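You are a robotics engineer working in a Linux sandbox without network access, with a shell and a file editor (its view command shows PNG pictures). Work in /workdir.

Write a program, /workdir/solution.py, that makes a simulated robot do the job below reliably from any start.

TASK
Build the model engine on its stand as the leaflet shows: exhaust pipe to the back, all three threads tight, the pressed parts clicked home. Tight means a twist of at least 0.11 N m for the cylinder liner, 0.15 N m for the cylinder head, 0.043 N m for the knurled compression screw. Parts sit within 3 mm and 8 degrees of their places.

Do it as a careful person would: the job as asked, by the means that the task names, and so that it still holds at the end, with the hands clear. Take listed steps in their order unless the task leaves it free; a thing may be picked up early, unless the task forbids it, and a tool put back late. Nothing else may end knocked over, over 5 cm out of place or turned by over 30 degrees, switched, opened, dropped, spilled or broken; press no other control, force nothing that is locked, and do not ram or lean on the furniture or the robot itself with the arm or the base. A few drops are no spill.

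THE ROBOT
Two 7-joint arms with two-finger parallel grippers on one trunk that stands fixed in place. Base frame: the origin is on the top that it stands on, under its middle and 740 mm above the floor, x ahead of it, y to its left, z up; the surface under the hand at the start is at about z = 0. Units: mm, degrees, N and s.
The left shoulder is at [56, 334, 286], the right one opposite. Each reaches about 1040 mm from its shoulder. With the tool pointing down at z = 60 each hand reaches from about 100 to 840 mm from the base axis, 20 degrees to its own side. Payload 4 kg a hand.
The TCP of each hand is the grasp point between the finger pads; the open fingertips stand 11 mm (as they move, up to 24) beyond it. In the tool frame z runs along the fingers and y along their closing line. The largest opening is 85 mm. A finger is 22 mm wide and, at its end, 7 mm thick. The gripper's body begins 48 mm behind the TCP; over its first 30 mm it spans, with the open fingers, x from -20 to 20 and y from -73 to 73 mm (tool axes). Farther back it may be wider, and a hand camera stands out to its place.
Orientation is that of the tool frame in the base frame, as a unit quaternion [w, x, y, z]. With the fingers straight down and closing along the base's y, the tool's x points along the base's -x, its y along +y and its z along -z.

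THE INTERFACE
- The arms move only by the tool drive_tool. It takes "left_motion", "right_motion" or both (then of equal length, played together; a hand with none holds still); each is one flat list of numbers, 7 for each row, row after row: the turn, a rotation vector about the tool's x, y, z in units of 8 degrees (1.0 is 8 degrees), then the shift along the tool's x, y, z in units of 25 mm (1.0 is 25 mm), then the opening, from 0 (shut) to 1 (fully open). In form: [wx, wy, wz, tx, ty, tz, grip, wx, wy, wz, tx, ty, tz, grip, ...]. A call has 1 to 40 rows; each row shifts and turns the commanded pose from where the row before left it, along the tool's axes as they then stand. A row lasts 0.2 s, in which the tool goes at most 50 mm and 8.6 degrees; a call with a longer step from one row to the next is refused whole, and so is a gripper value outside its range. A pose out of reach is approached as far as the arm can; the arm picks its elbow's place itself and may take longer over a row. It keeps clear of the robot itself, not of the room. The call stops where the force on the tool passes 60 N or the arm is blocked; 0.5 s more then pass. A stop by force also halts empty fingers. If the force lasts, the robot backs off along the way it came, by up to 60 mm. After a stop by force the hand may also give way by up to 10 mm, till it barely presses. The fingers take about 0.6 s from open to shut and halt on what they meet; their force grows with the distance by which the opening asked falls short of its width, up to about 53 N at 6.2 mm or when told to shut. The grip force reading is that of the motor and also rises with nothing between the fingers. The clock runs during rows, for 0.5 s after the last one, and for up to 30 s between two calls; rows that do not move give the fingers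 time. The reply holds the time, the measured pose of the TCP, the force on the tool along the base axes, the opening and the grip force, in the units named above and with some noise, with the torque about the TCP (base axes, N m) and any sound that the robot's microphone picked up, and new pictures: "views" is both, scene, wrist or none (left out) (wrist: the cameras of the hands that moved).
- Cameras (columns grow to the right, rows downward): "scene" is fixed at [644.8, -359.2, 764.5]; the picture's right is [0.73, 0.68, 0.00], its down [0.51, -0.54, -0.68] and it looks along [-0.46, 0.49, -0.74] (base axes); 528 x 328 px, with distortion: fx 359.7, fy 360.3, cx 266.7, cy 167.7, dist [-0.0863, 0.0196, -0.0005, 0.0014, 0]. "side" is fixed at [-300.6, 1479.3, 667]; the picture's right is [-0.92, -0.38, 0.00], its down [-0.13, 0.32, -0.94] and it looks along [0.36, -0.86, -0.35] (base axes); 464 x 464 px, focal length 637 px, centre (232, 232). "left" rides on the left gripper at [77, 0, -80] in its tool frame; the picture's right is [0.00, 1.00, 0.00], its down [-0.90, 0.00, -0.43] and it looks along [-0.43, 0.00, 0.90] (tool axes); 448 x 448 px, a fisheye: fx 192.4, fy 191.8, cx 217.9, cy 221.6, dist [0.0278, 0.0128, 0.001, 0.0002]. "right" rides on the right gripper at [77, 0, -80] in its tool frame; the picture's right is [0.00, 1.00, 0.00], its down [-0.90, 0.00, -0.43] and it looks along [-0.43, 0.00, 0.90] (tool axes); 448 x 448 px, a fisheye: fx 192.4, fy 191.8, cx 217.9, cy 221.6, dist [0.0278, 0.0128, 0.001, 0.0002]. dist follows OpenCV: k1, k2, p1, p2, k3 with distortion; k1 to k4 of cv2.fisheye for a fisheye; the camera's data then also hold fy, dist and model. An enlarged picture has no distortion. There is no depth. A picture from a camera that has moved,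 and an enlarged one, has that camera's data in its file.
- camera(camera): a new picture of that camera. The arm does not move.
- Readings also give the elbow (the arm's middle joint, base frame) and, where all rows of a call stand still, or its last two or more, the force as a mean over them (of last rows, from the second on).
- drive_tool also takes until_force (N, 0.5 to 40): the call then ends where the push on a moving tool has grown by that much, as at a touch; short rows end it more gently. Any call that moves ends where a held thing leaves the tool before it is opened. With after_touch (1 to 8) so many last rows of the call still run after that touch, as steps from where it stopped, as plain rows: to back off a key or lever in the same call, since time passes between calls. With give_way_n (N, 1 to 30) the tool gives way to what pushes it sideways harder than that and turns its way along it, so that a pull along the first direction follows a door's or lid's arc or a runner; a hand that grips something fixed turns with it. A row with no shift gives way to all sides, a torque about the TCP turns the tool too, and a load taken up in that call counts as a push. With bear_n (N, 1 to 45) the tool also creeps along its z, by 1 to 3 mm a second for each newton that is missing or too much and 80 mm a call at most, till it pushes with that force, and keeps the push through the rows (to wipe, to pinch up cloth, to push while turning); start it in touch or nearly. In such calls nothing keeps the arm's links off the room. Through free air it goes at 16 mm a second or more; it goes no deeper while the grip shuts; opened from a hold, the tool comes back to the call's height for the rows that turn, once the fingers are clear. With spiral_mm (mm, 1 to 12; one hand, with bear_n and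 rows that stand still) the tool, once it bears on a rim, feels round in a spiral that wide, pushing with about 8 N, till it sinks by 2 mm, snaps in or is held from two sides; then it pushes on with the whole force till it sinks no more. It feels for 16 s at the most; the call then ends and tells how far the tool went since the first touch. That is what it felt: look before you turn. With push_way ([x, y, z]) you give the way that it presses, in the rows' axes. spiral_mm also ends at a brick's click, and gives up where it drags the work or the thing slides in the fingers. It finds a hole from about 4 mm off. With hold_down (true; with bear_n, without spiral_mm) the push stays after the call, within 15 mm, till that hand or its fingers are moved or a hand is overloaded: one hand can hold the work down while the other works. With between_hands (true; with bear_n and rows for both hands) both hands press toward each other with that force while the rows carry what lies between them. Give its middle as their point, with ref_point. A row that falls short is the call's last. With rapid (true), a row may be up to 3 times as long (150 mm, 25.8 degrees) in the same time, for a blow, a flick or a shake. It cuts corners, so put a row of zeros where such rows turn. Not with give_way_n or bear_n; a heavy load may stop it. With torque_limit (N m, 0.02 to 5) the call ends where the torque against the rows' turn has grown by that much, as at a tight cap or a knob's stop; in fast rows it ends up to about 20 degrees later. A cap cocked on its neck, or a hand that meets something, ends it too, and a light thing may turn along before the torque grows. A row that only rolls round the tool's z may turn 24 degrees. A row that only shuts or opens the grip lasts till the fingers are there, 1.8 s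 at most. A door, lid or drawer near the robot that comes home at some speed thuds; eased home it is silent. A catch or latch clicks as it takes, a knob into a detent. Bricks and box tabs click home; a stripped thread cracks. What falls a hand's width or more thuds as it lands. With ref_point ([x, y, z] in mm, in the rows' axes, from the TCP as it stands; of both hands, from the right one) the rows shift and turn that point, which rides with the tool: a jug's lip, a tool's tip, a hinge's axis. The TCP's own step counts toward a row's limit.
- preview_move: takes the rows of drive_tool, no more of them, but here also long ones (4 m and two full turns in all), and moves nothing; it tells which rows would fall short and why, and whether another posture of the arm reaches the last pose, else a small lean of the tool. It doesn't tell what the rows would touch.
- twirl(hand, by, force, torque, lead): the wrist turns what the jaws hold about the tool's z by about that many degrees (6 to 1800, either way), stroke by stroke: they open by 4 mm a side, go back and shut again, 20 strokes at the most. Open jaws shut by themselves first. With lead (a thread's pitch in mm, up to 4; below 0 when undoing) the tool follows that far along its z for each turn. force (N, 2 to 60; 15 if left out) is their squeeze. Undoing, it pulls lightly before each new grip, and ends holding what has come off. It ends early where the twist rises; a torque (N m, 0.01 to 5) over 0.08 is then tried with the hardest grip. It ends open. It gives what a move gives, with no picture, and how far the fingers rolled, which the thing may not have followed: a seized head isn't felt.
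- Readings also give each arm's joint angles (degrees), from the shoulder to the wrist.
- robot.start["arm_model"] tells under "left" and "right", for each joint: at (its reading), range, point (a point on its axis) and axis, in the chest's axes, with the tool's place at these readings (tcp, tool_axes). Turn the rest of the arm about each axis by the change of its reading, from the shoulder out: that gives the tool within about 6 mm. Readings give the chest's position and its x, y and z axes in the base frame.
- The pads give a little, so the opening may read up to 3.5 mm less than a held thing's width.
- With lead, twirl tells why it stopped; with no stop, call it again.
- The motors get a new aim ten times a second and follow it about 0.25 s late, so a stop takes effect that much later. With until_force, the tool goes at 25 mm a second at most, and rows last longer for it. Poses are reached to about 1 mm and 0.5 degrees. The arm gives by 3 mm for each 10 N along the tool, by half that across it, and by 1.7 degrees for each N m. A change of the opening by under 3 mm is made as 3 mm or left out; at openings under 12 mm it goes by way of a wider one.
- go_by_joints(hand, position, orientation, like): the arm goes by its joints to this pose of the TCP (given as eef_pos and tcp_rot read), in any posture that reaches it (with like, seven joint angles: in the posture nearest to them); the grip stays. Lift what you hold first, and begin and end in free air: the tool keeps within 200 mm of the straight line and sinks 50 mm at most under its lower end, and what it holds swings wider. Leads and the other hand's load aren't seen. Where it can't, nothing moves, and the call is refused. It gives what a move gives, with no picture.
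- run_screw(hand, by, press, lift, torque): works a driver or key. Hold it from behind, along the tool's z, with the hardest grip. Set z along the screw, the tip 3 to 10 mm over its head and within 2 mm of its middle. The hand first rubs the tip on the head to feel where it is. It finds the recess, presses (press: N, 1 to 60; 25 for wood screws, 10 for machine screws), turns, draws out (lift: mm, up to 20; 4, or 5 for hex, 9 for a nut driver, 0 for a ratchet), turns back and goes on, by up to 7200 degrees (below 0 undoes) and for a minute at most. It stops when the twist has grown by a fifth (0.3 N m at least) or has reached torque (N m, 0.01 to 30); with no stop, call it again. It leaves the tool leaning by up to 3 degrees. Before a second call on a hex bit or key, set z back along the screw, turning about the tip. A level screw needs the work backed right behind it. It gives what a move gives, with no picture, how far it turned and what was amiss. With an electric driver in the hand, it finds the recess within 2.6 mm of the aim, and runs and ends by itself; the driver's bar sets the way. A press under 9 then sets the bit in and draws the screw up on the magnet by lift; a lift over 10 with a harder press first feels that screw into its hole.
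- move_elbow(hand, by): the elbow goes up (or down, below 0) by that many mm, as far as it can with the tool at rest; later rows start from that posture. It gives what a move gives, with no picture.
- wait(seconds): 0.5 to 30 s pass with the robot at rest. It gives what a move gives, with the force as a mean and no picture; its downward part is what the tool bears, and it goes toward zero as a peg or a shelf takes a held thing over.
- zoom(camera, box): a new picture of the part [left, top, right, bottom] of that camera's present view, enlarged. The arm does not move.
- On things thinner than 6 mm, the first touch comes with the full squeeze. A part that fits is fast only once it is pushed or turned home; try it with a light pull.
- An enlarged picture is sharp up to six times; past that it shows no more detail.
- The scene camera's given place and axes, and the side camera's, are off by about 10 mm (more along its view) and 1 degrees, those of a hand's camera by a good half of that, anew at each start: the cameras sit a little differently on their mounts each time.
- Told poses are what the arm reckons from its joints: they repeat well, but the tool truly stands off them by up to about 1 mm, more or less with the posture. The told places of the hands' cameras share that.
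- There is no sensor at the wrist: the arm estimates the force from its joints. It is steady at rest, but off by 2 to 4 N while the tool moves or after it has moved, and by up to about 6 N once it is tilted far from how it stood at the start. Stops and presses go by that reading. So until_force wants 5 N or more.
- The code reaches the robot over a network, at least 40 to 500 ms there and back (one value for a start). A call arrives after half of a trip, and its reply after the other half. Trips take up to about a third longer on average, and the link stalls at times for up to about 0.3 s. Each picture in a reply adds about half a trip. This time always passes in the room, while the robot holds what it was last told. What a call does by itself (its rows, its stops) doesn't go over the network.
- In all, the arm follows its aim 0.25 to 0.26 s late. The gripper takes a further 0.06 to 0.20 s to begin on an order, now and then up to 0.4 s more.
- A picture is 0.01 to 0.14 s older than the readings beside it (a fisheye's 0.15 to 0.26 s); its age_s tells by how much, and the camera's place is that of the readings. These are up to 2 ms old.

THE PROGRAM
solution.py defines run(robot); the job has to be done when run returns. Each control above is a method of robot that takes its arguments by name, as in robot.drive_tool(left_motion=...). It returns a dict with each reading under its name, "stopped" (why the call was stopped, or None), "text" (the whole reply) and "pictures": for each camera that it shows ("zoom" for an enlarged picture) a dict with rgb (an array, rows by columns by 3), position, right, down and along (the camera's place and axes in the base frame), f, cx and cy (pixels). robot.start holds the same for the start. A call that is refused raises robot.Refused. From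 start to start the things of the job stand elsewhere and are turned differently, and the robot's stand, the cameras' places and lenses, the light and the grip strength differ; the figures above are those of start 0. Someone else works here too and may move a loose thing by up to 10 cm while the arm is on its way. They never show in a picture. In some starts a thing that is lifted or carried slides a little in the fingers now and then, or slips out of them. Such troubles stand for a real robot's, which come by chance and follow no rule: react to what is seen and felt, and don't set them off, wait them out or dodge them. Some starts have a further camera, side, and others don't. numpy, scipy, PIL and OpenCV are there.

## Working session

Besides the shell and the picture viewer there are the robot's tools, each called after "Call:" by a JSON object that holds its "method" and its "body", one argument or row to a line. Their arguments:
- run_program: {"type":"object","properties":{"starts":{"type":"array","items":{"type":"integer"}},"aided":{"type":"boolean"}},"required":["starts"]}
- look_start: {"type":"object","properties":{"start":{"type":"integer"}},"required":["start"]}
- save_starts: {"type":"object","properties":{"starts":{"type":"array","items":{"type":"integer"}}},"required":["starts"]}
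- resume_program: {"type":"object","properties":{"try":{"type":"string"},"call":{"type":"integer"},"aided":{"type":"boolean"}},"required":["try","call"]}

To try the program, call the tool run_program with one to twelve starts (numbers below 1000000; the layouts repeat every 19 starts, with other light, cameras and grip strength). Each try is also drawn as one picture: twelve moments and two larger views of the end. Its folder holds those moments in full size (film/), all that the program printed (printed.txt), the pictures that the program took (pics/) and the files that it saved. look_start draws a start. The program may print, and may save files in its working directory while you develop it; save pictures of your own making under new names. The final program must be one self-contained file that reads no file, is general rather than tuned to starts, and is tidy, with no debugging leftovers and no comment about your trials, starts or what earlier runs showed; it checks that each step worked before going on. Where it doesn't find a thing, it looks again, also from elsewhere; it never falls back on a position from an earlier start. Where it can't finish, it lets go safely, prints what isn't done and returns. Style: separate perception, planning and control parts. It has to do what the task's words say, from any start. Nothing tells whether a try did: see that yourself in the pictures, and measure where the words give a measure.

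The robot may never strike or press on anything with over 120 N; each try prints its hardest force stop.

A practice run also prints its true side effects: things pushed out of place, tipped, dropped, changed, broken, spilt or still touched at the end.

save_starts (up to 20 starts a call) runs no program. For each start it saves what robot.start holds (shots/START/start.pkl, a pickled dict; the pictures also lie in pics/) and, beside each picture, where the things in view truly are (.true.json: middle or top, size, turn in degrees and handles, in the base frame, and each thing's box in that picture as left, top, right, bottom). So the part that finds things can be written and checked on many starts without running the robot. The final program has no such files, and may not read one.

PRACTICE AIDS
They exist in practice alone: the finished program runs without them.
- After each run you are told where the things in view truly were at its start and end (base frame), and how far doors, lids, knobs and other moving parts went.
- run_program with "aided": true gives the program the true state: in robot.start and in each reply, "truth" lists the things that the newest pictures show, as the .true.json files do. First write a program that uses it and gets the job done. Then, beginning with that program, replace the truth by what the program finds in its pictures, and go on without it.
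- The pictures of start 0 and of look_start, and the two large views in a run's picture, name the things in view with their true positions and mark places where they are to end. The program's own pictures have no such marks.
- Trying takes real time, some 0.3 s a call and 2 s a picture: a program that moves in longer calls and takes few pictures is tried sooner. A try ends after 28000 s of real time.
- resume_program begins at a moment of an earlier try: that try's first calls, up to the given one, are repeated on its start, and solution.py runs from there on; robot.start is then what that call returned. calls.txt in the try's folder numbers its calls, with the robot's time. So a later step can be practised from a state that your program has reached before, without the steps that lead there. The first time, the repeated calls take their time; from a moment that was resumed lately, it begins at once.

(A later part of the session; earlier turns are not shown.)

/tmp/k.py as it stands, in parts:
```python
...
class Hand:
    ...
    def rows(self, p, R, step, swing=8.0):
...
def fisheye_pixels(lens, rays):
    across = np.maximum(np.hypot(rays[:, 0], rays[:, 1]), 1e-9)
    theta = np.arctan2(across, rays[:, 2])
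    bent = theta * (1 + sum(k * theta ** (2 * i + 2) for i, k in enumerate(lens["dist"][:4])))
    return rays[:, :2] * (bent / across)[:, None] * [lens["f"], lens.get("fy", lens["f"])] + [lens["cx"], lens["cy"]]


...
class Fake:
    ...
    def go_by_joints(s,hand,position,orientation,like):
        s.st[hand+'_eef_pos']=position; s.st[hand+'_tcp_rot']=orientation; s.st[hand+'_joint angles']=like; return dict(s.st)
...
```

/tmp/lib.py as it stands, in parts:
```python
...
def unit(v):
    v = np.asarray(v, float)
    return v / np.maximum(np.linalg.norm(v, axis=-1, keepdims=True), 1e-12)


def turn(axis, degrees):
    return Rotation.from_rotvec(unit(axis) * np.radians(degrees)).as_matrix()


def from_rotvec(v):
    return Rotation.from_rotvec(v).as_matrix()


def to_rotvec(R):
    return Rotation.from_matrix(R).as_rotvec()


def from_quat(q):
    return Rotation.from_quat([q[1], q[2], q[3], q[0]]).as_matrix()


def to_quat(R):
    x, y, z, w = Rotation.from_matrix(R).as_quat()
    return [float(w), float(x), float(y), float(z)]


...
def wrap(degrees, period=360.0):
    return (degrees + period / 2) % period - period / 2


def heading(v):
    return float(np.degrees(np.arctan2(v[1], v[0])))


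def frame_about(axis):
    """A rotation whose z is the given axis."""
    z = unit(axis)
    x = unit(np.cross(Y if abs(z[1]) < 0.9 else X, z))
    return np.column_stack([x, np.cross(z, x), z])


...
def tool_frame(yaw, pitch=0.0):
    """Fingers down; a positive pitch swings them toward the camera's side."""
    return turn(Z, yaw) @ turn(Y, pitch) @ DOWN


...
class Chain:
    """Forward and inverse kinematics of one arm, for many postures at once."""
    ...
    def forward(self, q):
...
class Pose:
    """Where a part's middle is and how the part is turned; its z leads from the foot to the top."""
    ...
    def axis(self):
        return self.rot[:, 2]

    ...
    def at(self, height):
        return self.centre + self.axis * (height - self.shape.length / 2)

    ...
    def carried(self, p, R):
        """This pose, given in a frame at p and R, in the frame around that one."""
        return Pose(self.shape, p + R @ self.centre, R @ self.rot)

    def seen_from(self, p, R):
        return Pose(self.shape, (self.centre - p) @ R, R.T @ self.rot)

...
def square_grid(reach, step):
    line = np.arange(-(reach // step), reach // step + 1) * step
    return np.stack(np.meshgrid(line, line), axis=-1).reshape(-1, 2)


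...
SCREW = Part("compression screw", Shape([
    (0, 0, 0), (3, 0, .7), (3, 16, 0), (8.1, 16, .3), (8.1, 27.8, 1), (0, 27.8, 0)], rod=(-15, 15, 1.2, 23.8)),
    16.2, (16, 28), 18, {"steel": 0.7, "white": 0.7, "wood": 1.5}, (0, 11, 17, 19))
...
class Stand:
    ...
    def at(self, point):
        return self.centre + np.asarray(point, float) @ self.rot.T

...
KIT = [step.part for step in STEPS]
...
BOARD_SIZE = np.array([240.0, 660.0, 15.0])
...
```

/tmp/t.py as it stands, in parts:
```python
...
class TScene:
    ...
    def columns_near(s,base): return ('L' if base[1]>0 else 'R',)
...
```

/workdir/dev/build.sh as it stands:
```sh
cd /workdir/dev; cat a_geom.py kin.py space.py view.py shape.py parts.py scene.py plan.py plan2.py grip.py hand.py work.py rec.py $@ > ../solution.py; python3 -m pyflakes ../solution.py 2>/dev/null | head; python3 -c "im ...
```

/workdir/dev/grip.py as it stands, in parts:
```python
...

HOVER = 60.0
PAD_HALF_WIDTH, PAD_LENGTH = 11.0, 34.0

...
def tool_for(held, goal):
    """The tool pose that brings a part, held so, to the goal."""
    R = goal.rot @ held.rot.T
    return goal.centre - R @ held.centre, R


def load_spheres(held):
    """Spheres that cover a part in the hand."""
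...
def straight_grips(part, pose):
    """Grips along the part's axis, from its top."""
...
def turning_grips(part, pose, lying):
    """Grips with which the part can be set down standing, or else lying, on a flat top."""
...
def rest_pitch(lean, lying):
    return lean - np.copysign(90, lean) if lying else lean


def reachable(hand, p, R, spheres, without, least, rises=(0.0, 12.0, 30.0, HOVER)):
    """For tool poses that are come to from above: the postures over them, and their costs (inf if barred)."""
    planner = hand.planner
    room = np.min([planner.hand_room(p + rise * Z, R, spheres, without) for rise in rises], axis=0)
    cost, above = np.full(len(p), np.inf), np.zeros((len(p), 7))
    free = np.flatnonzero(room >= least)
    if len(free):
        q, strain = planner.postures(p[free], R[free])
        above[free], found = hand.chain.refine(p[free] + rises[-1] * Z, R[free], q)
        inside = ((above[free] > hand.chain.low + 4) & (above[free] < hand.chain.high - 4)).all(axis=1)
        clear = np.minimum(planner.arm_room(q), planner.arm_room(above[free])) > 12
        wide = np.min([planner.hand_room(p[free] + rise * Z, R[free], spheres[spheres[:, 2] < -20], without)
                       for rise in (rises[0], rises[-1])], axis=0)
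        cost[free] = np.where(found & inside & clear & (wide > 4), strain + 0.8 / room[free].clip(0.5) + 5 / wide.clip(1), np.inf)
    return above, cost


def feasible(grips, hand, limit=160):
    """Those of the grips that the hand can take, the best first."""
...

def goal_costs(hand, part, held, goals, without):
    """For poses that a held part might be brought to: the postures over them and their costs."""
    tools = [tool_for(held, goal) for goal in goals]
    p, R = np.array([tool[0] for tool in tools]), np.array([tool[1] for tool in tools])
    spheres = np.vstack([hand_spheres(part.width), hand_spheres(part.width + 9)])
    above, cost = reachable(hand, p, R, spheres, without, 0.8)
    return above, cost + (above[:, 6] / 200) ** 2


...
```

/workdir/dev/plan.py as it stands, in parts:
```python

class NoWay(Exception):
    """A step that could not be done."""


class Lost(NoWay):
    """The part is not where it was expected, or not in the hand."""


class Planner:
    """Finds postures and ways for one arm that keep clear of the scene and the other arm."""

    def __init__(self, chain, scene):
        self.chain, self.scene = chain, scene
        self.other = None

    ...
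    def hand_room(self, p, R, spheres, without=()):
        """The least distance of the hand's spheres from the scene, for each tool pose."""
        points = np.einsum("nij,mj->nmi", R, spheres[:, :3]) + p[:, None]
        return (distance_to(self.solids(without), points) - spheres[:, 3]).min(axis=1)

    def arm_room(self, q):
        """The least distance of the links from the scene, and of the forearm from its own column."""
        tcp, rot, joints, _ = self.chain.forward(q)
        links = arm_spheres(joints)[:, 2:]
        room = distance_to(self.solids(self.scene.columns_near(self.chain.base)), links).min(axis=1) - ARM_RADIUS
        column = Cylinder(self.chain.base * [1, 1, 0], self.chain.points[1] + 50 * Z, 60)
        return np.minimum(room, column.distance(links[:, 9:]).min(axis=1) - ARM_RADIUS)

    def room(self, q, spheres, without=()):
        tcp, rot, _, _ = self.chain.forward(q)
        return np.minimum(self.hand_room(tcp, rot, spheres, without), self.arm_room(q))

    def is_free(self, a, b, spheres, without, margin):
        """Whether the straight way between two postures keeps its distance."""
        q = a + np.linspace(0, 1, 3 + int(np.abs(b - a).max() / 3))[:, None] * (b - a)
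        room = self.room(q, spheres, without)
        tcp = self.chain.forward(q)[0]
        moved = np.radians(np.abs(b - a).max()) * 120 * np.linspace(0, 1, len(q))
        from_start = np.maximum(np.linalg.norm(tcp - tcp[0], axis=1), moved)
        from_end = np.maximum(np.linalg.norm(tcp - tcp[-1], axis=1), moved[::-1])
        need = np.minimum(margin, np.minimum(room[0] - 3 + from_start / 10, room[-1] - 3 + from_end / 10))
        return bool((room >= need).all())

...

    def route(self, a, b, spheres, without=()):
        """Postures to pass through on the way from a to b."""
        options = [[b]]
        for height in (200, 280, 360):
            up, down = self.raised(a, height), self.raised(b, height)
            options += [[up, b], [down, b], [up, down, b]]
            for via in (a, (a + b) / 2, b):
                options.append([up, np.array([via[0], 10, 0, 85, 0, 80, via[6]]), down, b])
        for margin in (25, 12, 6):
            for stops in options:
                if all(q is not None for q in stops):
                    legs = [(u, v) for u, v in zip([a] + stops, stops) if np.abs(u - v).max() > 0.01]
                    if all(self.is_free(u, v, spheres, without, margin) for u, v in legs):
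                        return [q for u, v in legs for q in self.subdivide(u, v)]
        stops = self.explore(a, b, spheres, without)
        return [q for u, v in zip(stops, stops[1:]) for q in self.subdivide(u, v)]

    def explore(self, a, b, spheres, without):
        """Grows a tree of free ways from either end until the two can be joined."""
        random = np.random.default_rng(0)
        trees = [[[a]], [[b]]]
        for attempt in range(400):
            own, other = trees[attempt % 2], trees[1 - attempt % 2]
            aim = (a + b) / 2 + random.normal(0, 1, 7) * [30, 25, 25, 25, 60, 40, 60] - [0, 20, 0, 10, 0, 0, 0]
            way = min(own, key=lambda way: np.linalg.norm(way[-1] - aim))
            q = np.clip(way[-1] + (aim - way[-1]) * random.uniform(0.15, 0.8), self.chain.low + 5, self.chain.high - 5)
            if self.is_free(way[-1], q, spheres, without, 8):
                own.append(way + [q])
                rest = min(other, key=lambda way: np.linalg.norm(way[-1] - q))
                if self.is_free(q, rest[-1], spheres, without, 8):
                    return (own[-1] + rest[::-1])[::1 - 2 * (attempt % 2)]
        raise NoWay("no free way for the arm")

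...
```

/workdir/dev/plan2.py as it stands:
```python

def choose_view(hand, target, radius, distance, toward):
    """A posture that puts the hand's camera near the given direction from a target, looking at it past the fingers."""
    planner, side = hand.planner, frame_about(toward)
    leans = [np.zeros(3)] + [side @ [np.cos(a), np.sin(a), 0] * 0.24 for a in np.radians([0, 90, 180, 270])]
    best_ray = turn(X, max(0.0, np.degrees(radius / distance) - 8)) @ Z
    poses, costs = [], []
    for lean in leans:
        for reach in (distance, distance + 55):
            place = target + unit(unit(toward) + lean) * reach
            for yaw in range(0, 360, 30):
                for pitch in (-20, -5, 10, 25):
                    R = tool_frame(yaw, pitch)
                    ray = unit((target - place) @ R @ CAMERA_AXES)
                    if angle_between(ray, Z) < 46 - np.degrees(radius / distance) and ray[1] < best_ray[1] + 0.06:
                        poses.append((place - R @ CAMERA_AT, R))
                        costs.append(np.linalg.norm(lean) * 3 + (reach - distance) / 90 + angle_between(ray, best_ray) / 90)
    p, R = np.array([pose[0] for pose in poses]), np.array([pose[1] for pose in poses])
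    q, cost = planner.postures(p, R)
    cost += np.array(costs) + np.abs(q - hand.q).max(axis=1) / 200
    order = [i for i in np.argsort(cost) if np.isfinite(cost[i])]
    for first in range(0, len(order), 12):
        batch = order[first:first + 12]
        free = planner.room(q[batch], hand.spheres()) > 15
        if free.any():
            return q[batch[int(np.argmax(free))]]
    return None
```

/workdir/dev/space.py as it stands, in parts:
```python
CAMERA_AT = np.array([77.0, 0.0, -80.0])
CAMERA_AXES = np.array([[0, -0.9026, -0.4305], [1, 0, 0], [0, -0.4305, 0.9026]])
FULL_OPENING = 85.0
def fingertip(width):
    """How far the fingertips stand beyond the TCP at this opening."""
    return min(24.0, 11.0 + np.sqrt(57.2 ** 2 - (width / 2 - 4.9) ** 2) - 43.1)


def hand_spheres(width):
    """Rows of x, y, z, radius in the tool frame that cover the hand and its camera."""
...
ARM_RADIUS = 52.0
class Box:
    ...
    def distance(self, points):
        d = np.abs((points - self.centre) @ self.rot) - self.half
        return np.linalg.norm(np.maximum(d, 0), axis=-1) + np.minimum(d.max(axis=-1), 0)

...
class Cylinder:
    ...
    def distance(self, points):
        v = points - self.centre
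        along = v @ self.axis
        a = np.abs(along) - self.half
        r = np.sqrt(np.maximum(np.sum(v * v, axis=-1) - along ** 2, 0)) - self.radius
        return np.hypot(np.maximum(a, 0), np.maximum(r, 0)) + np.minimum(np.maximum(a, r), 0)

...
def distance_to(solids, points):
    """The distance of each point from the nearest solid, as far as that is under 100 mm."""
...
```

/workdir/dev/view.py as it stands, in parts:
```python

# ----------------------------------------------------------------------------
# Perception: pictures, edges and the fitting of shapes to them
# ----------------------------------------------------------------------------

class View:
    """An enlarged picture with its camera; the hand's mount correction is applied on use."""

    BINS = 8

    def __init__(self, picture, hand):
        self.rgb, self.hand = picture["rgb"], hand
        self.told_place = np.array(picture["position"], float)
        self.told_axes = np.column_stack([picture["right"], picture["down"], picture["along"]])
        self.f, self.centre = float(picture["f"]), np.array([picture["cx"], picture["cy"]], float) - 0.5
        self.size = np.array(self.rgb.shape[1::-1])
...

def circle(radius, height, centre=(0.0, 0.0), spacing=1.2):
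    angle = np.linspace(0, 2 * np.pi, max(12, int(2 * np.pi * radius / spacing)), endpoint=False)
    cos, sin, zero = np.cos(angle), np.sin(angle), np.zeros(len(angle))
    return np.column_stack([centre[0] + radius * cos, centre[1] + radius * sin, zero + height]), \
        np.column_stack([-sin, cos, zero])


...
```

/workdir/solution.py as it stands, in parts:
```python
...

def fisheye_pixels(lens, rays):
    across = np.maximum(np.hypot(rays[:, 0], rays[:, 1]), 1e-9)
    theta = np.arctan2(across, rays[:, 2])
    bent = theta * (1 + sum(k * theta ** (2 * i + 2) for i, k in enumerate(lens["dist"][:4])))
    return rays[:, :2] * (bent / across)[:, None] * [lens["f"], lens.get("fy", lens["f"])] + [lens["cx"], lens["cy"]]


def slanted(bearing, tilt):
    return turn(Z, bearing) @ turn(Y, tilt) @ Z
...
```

```bash
cd /workdir/dev; cat > scene.py <<'E'


class Scene:
    """What is known of the table: fixed things, the stand, and where the parts are, exactly or roughly."""

    def __init__(self, start):
        self.trunk = [Cylinder([0, 0, 0], [0, 0, 65], 55), Box([-15, 0, 62], [180, 60, 125]),
                      Cylinder([0, 0, 100], [-200, 0, 1000], 22)]
        self.fixed = {"table": Box([300, 0, -50], [3000, 3000, 100]), "unseen": Box([450, 0, 110], [600, 1400, 220])}
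        for hand in ("left", "right"):
            base = Chain(start, hand).base * [1, 1, 0]
            self.fixed[hand] = Cylinder(base, base + 330 * Z, 55)
        self.stand = self.board = self.holder = None
        self.poses, self.rough, self.mounted = {}, {}, set()

    def solids(self, without=()):
        solids = self.trunk + [solid for name, solid in self.fixed.items() if name not in without]
        return solids + self.things(without)

    def things(self, without=()):
        """The solids of the stand and of the parts."""
        solids = self.stand.solids() if self.stand and "stand" not in without else []
        for part in KIT:
            if part in self.poses and part not in without:
                solids += self.poses[part].solids()
            elif part in self.rough and part not in without:
                reach = part.shape.reach
                solids.append(Cylinder(self.rough[part] - reach * Z, self.rough[part] + min(reach, 30) * Z, reach + 2))
        return solids

    def screens(self):
        """The fixed things that hide the table's top."""
        return self.trunk + [self.fixed[name] for name in ("left", "right", "leaflet") if name in self.fixed]

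    def place_of(self, part):
        return self.poses[part].centre if part in self.poses else self.rough.get(part)

    def forget(self, part):
        self.poses.pop(part, None)
        self.rough.pop(part, None)
        self.mounted.discard(part)

    def move_stand(self, stand):
        for part in self.mounted:
            self.poses[part] = self.poses[part].seen_from(self.stand.centre, self.stand.rot).carried(stand.centre, stand.rot)
        self.stand = stand

    def level_at(self, point):
        """The height of the top under a point."""
        return BOARD_SIZE[2] * float(self.board.distance(np.append(point[:2], self.board.centre[2])) < 0)

    def free_spots(self, part, near):
        """Places on the board with room around them, the handiest first."""
        board = self.board
        grid = square_grid(max(board.half), 15.0)
        grid = grid[(np.abs(grid) < board.half[:2] - 32).all(axis=1)]
        spots = board.centre + np.column_stack([grid, np.full(len(grid), board.half[2])]) @ board.rot.T
        room = distance_to(self.solids((part, "table", "board")), spots + 10 * Z)
        cost = np.linalg.norm(spots - near, axis=1) / 250 + 90 / room.clip(1, 85)
        for hand in ("left", "right"):
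            cost += np.maximum(0, 290 - self.fixed[hand].distance(spots)) / 60
        chosen = []
        for i in np.argsort(cost):
            if room[i] > part.shape.reach + 8 and all(np.linalg.norm(spots[i] - spot) > 55 for spot in chosen):
                chosen.append(spots[i])
        return chosen
E
python3 - <<'E'
def sub(f,a,b):
    s=open(f).read(); assert s.count(a)==1,(f,a,s.count(a)); open(f,'w').write(s.replace(a,b))
sub('plan.py','''class NoWay(Exception):
    """A step that could not be done."""


class Lost(NoWay):
    """The part is not where it was expected, or not in the hand."""
''','''# ----------------------------------------------------------------------------
# Planning: postures, ways and places to look from
# ----------------------------------------------------------------------------

TALLEST_PART = 72.0


class NoWay(Exception):
    """A step that cannot be done as things stand."""


class Lost(Exception):
    """A part is not where it was expected, or no longer in the hand."""
''')
sub('plan.py','''    def __init__(self, chain, scene):
        self.chain, self.scene = chain, scene
''','''    def __init__(self, name, chain, scene):
        self.name, self.chain, self.scene = name, chain, scene
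''')
sub('plan.py','self.solids(self.scene.columns_near(self.chain.base))','self.solids((self.name,))')
sub('plan.py','''    def room(self, q, spheres, without=()):
        tcp, rot, _, _ = self.chain.forward(q)
        return np.minimum(self.hand_room(tcp, rot, spheres, without), self.arm_room(q))

    def is_free(self, a, b, spheres, without, margin):''','''    def room(self, q, spheres):
        """The room that the whole arm has on its way, where it also keeps over any part that was moved unseen."""
        tcp, rot, _, _ = self.chain.forward(q)
        lowest = tcp[:, 2] + (rot[:, 2] @ spheres[:, :3].T - spheres[:, 3]).min(axis=1)
        return np.min([self.hand_room(tcp, rot, spheres), self.arm_room(q), lowest - TALLEST_PART], axis=0)

    def is_free(self, a, b, spheres, margin):''')
s=open('plan.py').read()
s=s.replace('self.room(q, spheres, without)','self.room(q, spheres)').replace('def route(self, a, b, spheres, without=())','def route(self, a, b, spheres)').replace('spheres, without, margin)','spheres, margin)').replace('spheres, without, 8)','spheres, 8)').replace('self.explore(a, b, spheres, without)','self.explore(a, b, spheres)').replace('def explore(self, a, b, spheres, without)','def explore(self, a, b, spheres)')
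open('plan.py','w').write(s)
sub('plan2.py','def choose_view(hand, target, radius, distance, toward):','def choose_view(hand, target, radius, distance, toward, screens=()):')
sub('plan2.py','''            for yaw in range(0, 360, 30):
''','''            sight = target + np.linspace(0.2, 1, 25)[:, None] * (place - target)
            for yaw in range(0, 360, 30) if distance_to(screens, sight).min() > 8 else ():
''')
sub('plan2.py','''    p, R = np.array([pose[0]''','''    if not poses:
        return None
    p, R = np.array([pose[0]''')
s=open('plan2.py').read()+'''

def calibration_postures(hand, stand):
    """Postures that show the stand in different parts of the picture, with the hand turned differently."""
    side, postures = np.sign(hand.chain.base[1]), []
    for yaw, pitch, place in ((180, 10, (-60, -20, 250)), (90 * side, 10, (0, 0, 200)), (20 * side, 25, (75, -20, 260)),
                              (20 * side, 25, (-75, -20, 260)), (30 * side, -20, (0, 0, 230)),
                              (-70 * side, 5, (0, -40, 210))):
        R = np.array([tool_frame(yaw + extra, pitch) for extra in (0, 25, -25, 50, -50)])
        q, cost = hand.planner.postures(stand.at([0, 0, 45]) - R @ (CAMERA_AT + CAMERA_AXES @ place), R)
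        postures += list(q[np.isfinite(cost) & (hand.planner.room(q, hand.spheres()) > 20)][:1])
    return postures
'''
open('plan2.py','w').write(s)

sub('grip.py','HOVER = 60.0\n','HOVER, SIGHT = 80.0, 70.0\n')
sub('grip.py','''def reachable(hand, p, R, spheres, without, least, rises=(0.0, 12.0, 30.0, HOVER)):
    """For tool poses that are come to from above: the postures over them, and their costs (inf if barred)."""
    planner = hand.planner
''','''def reachable(hand, p, R, spheres, without, least, hover=HOVER):
    """For tool poses that are come to from above: the postures over them, and their costs (inf if barred)."""
    planner, rises = hand.planner, (0.0, 12.0, 30.0, 55.0, hover)
''')
s=open('grip.py').read()
a=s.index('def goal_costs(')
s=s[:a]+'''def goal_costs(hand, part, held, goals, hover=HOVER):
    """For poses that a held part might be brought to: the postures over them and their costs."""
    tools = [tool_for(held, goal) for goal in goals]
    p, R = np.array([tool[0] for tool in tools]), np.array([tool[1] for tool in tools])
    spheres = np.vstack([hand_spheres(part.width), hand_spheres(part.width + 9)])
    above, cost = reachable(hand, p, R, spheres, (part,), 0.8, hover)
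    return above, cost + (above[:, 6] / 200) ** 2 + np.abs(above - hand.q).max(axis=1) / 500


def best_goal(hand, part, held, goals, hover=HOVER, extra=0.0):
    above, cost = goal_costs(hand, part, held, goals, hover)
    best = int(np.argmin(cost + extra))
    return goals[best], above[best], (cost + extra)[best]


def best_approach(hand, p, R, widths, without, roll=None):
    """Of several tool poses for the empty hand the best one, and the posture over it."""
    spheres = np.vstack([hand_spheres(width) for width in widths])
    above, cost = reachable(hand, np.broadcast_to(p, (len(R), 3)), R, spheres, without, 0.8, 50.0)
    cost += np.abs(above - hand.q).max(axis=1) / 300 if roll is None else np.abs(above[:, 6] - roll) / 100
    if not np.isfinite(cost.min()):
        raise NoWay("the hand cannot get at the engine")
    return np.broadcast_to(p, (len(R), 3))[cost.argmin()], R[cost.argmin()], above[cost.argmin()]


def onward_costs(hands, part, goals):
    """How well a part that was laid down in each of these poses could then be stood up."""
    grips = sorted(turning_grips(part, goals[0], False), key=lambda grip: grip.cost)
    samples = [next((grip for grip in grips if grip.lean * side > 0), None) for side in (-1, 1)]
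    return np.min([goal_costs(hand, part, grip.held, goals)[1] for hand in hands for grip in samples if grip], axis=0)


def rest_poses(held, spot, lying):
    """The poses, one for each heading of the hand, in which a held part rests on a spot."""
    lean = np.degrees(np.arctan2(held.axis[0], -held.axis[2]))
    height = held.shape.radius if lying else held.shape.length / 2
    return [Pose(held.shape, spot + height * Z, tool_frame(yaw, rest_pitch(lean, lying)) @ held.rot)
            for yaw in range(0, 360, 20)]


def plan_rest(hand, part, held, near, lying):
    """Where to set a held part down: its pose, the posture over that and the cost; None if there is no place."""
    for rank, spot in enumerate(hand.planner.scene.free_spots(part, near)[:6]):
        goals = rest_poses(held, spot, lying)
        onward = onward_costs((hand, hand.planner.other), part, goals) if lying else 0.0
        goal, posture, cost = best_goal(hand, part, held, goals, extra=onward)
        if np.isfinite(cost):
            return goal, posture, cost + 0.3 * rank
    return None


def plan_fitting(hands, step, pose, stand):
    """A grip with which the part can go straight to its place, or None. The first hand is preferred.
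    The screw cannot be stood up on its tip, so it may be taken at a slant."""
    part, options = step.part, []
    grips = straight_grips(part, pose)
    if part is SCREW and not grips:
        grips = [grip for grip in turning_grips(part, pose, False) if abs(grip.lean) <= 60]
    for rank, hand in enumerate(hands):
        for grip in feasible(grips, hand)[:6]:
            cost = best_goal(hand, part, grip.held, step.goals(stand), step.entry + SIGHT)[2]
            if np.isfinite(cost):
                options.append((grip.cost + cost + 0.8 * rank, grip))
    return min(options, key=lambda option: option[0])[1] if options else None


def plan_turning(hands, part, pose):
    """A grip with which to stand the part up in the open, or else to lay it down, and which of the two it is."""
    for lying in (False, True):
        grips = turning_grips(part, pose, lying) + ([] if lying else straight_grips(part, pose))
        options = []
        for rank, hand in enumerate(hands):
            best_by_lean = {}
            for grip in feasible(grips, hand):
                best_by_lean.setdefault(grip.lean, grip)
            for grip in list(best_by_lean.values())[:4]:
                rest = plan_rest(hand, part, grip.held, pose.centre, lying)
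                if rest:
                    options.append((grip.cost + rest[2] + 0.6 * rank, grip))
        if options:
            return min(options, key=lambda option: option[0])[1], lying
    raise NoWay("there is no way to take hold of the %s" % part.name)
'''
open('grip.py','w').write(s)
E
cat > hand.py <<'E'


# ----------------------------------------------------------------------------
# Control: one arm
# ----------------------------------------------------------------------------

PARKED = np.array([0.0, -28.0, 0.0, 62.0, 0.0, 95.0, 0.0])


class Hand:
    """Moves one arm and keeps its latest readings and what it holds."""

    def __init__(self, robot, name, scene):
        self.robot, self.name = robot, name
        self.chain = Chain(robot.start, name)
        self.planner = Planner(name, self.chain, scene)
        self.lens = robot.start["pictures"][name]
        self.mount = np.zeros(3), np.eye(3)
        self.offset = np.zeros(3)
        self.part = self.held = None
        self.clicked = False
        self.read(robot.start)
        self.opening = min(self.width, FULL_OPENING)

    def read(self, reply):
        self.p = np.array(reply[self.name + "_eef_pos"], float) + self.offset
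        self.R = from_quat(reply[self.name + "_tcp_rot"])
        self.q = np.array(reply[self.name + "_joint angles"], float)
        self.width = float(reply[self.name + "_width"])
        self.stopped = reply["stopped"] or ""
        self.clicked |= any(sound in str(reply.get("heard")) for sound in ("snap", "click"))
        if self.part and "held thing left" in self.stopped:
            raise Lost("the %s slipped out of the fingers" % self.part.name)

    def load(self):
        """The pose of the held part."""
        return self.held.carried(self.p, self.R)

    def spheres(self):
        return np.vstack([hand_spheres(self.width)] + ([load_spheres(self.held)] if self.held else []))

    def holds(self, part):
        return max(part.width - 4.5, self.opening + 0.8) < self.width < part.width + 2.5

    def fingers(self):
        tip = fingertip(self.width)
        return [Box(self.p + self.R @ [0, side * (self.width / 2 + 7), tip - 25], [22, 13, 50], self.R) for side in (-1, 1)]

    def in_sight(self):
        """What stands in the way of the hand's own camera."""
        return self.fingers() + (self.load().solids() if self.held else [])

    def solids(self):
        joints = self.chain.forward(self.q[None])[2][0]
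        links = [Cylinder(joints[a] - 40 * unit(joints[b] - joints[a]), joints[b] + 40 * unit(joints[b] - joints[a]),
                          ARM_RADIUS) for a, b in ((1, 3), (3, 5), (5, 6))]
        return links + [Box(self.p + self.R @ [15, 0, -70], [180, 150, 200], self.R)]

    def row(self, shift=(0, 0, 0), spin=(0, 0, 0)):
        return [*(np.array(spin) / 8), *(np.array(shift) / 25), self.opening / FULL_OPENING]

    def drive(self, rows, **options):
        for first in range(0, len(rows), 40):
            motion = [float(v) for row in rows[first:first + 40] for v in row]
            self.read(self.robot.drive_tool(**{self.name + "_motion": motion}, **options))
            if self.stopped:
                break

    def follow(self, p, R, **options):
        """Leads the tool along a row of poses that begins where it is."""
        self.drive([self.row(R[i].T @ (p[i + 1] - p[i]), np.degrees(to_rotvec(R[i].T @ R[i + 1])))
                    for i in range(len(p) - 1)], **options)

    def line(self, p, R=None, step=25.0, **options):
        spin = np.zeros(3) if R is None else to_rotvec(self.R.T @ R)
        count = int(max(np.linalg.norm(p - self.p) / step, np.degrees(np.linalg.norm(spin)) / 8)) + 1
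        t = np.linspace(0, 1, count + 1)[:, None]
        self.follow(self.p + t * (p - self.p), self.R @ from_rotvec(t * spin), **options)

    def swing(self, centre, degrees, rate=6.0, lead=0.0, **options):
        """Turns the tool clockwise about the upright through a point, sinking by the lead for each turn.
        Returns how far it went."""
        angles = np.linspace(0, degrees, int(abs(degrees) / rate) + 2)[:, None]
        turns, before = from_rotvec(-np.radians(angles) * Z), self.R
        self.follow(centre + turns @ (self.p - centre) - angles / 360 * lead * Z, turns @ self.R, **options)
        return wrap(-heading((self.R @ before.T)[:, 0]) - degrees / 2) + degrees / 2

    def settle(self, p, R, within=0.5):
        """Corrects what the arm falls short of a pose."""
        for _ in range(4):
            spin = np.degrees(to_rotvec(self.R.T @ R))
            if np.linalg.norm(self.p - p) < within and np.linalg.norm(spin) < 0.6:
                break
            self.drive([self.row(0.7 * self.R.T @ (p - self.p), 0.7 * spin)])

    def descend(self, p, R, within=0.5):
        """Goes down to a pose in free air, and tells whether it met nothing on the way."""
        self.line(p + 2 * Z, R, step=5, until_force=11)
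        if np.linalg.norm(self.p - p) > 6:
            return False
        self.settle(p, R, within)
        return True

    def bear(self, force, **options):
        """Pushes straight down."""
        self.drive([self.row()] * 4, bear_n=force, push_way=(self.R.T @ -Z).tolist(), **options)

    def rise(self, by):
        self.line(self.p + by * Z, step=12)

    def set_opening(self, width):
        self.opening = float(np.clip(width, 0, FULL_OPENING))
        self.drive([self.row()])

    def twirl(self, degrees, torque):
        """Turns a threaded part stroke by stroke. Returns how far the fingers rolled and whether the twist was reached."""
        reply = self.robot.twirl(hand=self.name, by=degrees, force=20, torque=torque, lead=float(np.sign(degrees)))
        self.read(reply)
        self.opening = min(self.width, FULL_OPENING)
        return abs(float(reply["fingers rolled"])), "torque asked" in self.stopped

    def travel(self, goal):
        """Goes to a posture by a free way, with the other arm out of the way."""
        self.planner.other.park()
        self.go(goal)

    def go(self, goal):
        if np.abs(goal - self.q).max() < 0.5:
            return
        for q in self.planner.route(self.q, goal, self.spheres()):
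            p, R, _, _ = self.chain.forward(q[None])
            try:
                self.read(self.robot.go_by_joints(hand=self.name, position=p[0].tolist(), orientation=to_quat(R[0]),
                                                  like=q.tolist()))
            except self.robot.Refused:
                t = np.linspace(0, 1, 2 + int(np.abs(q - self.q).sum() / 3))[:, None]
                self.follow(*self.chain.forward(self.q + t * (q - self.q))[:2])
            if self.stopped:
                raise NoWay("the %s arm was stopped: %s" % (self.name, self.stopped))

    @property
    def parked(self):
        return np.abs(self.q - PARKED)[:6].max() < 12

    def park(self):
        if not self.parked:
            self.go(np.append(PARKED[:6], self.q[6]))

    def camera(self):
        """The place and axes of the hand's camera."""
        axes = self.R @ CAMERA_AXES
        return self.p + self.R @ CAMERA_AT + axes @ self.mount[0], axes @ self.mount[1]

    def zoom(self, target, radius):
        """An enlarged picture of the ball of this radius about a point. From then on the tool's place is
        reckoned from that picture's camera, so that it agrees with what the picture shows."""
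        place, axes = self.camera()
        frame = frame_about(target - place)
        ring = np.radians(np.arange(0, 360, 30))
        rays = (target - place + radius * (np.outer(np.cos(ring), frame[:, 0]) + np.outer(np.sin(ring), frame[:, 1]))) @ axes
        pixels = fisheye_pixels(self.lens, rays)
        middle = (pixels.min(axis=0) + pixels.max(axis=0)) / 2
        half = max(12.0, np.ptp(pixels, axis=0).max() / 2)
        size = np.array(self.lens["rgb"].shape[1::-1])
        box = np.concatenate([np.clip(middle - half, 0, size - 16), np.clip(middle + half, 16, size)])
        picture = self.robot.zoom(camera=self.name, box=[int(round(v)) for v in box])["pictures"]["zoom"]
        change = picture["position"] - self.R @ CAMERA_AT - self.p
        self.p, self.offset = self.p + change, self.offset + change
        return View(picture, self)
E
cat >> space.py <<'E'
E
python3 - <<'E'
s=open('/workdir/dev/view.py').read()
s=s.replace('''def circle(radius''','''def fisheye_pixels(lens, rays):
    across = np.maximum(np.hypot(rays[:, 0], rays[:, 1]), 1e-9)
    theta = np.arctan2(across, rays[:, 2])
    bent = theta * (1 + sum(k * theta ** (2 * i + 2) for i, k in enumerate(lens["dist"][:4])))
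    return rays[:, :2] * (bent / across)[:, None] * [lens["f"], lens.get("fy", lens["f"])] + [lens["cx"], lens["cy"]]


def circle(radius''')
open('/workdir/dev/view.py','w').write(s)
E
```

```text
(no output)
```

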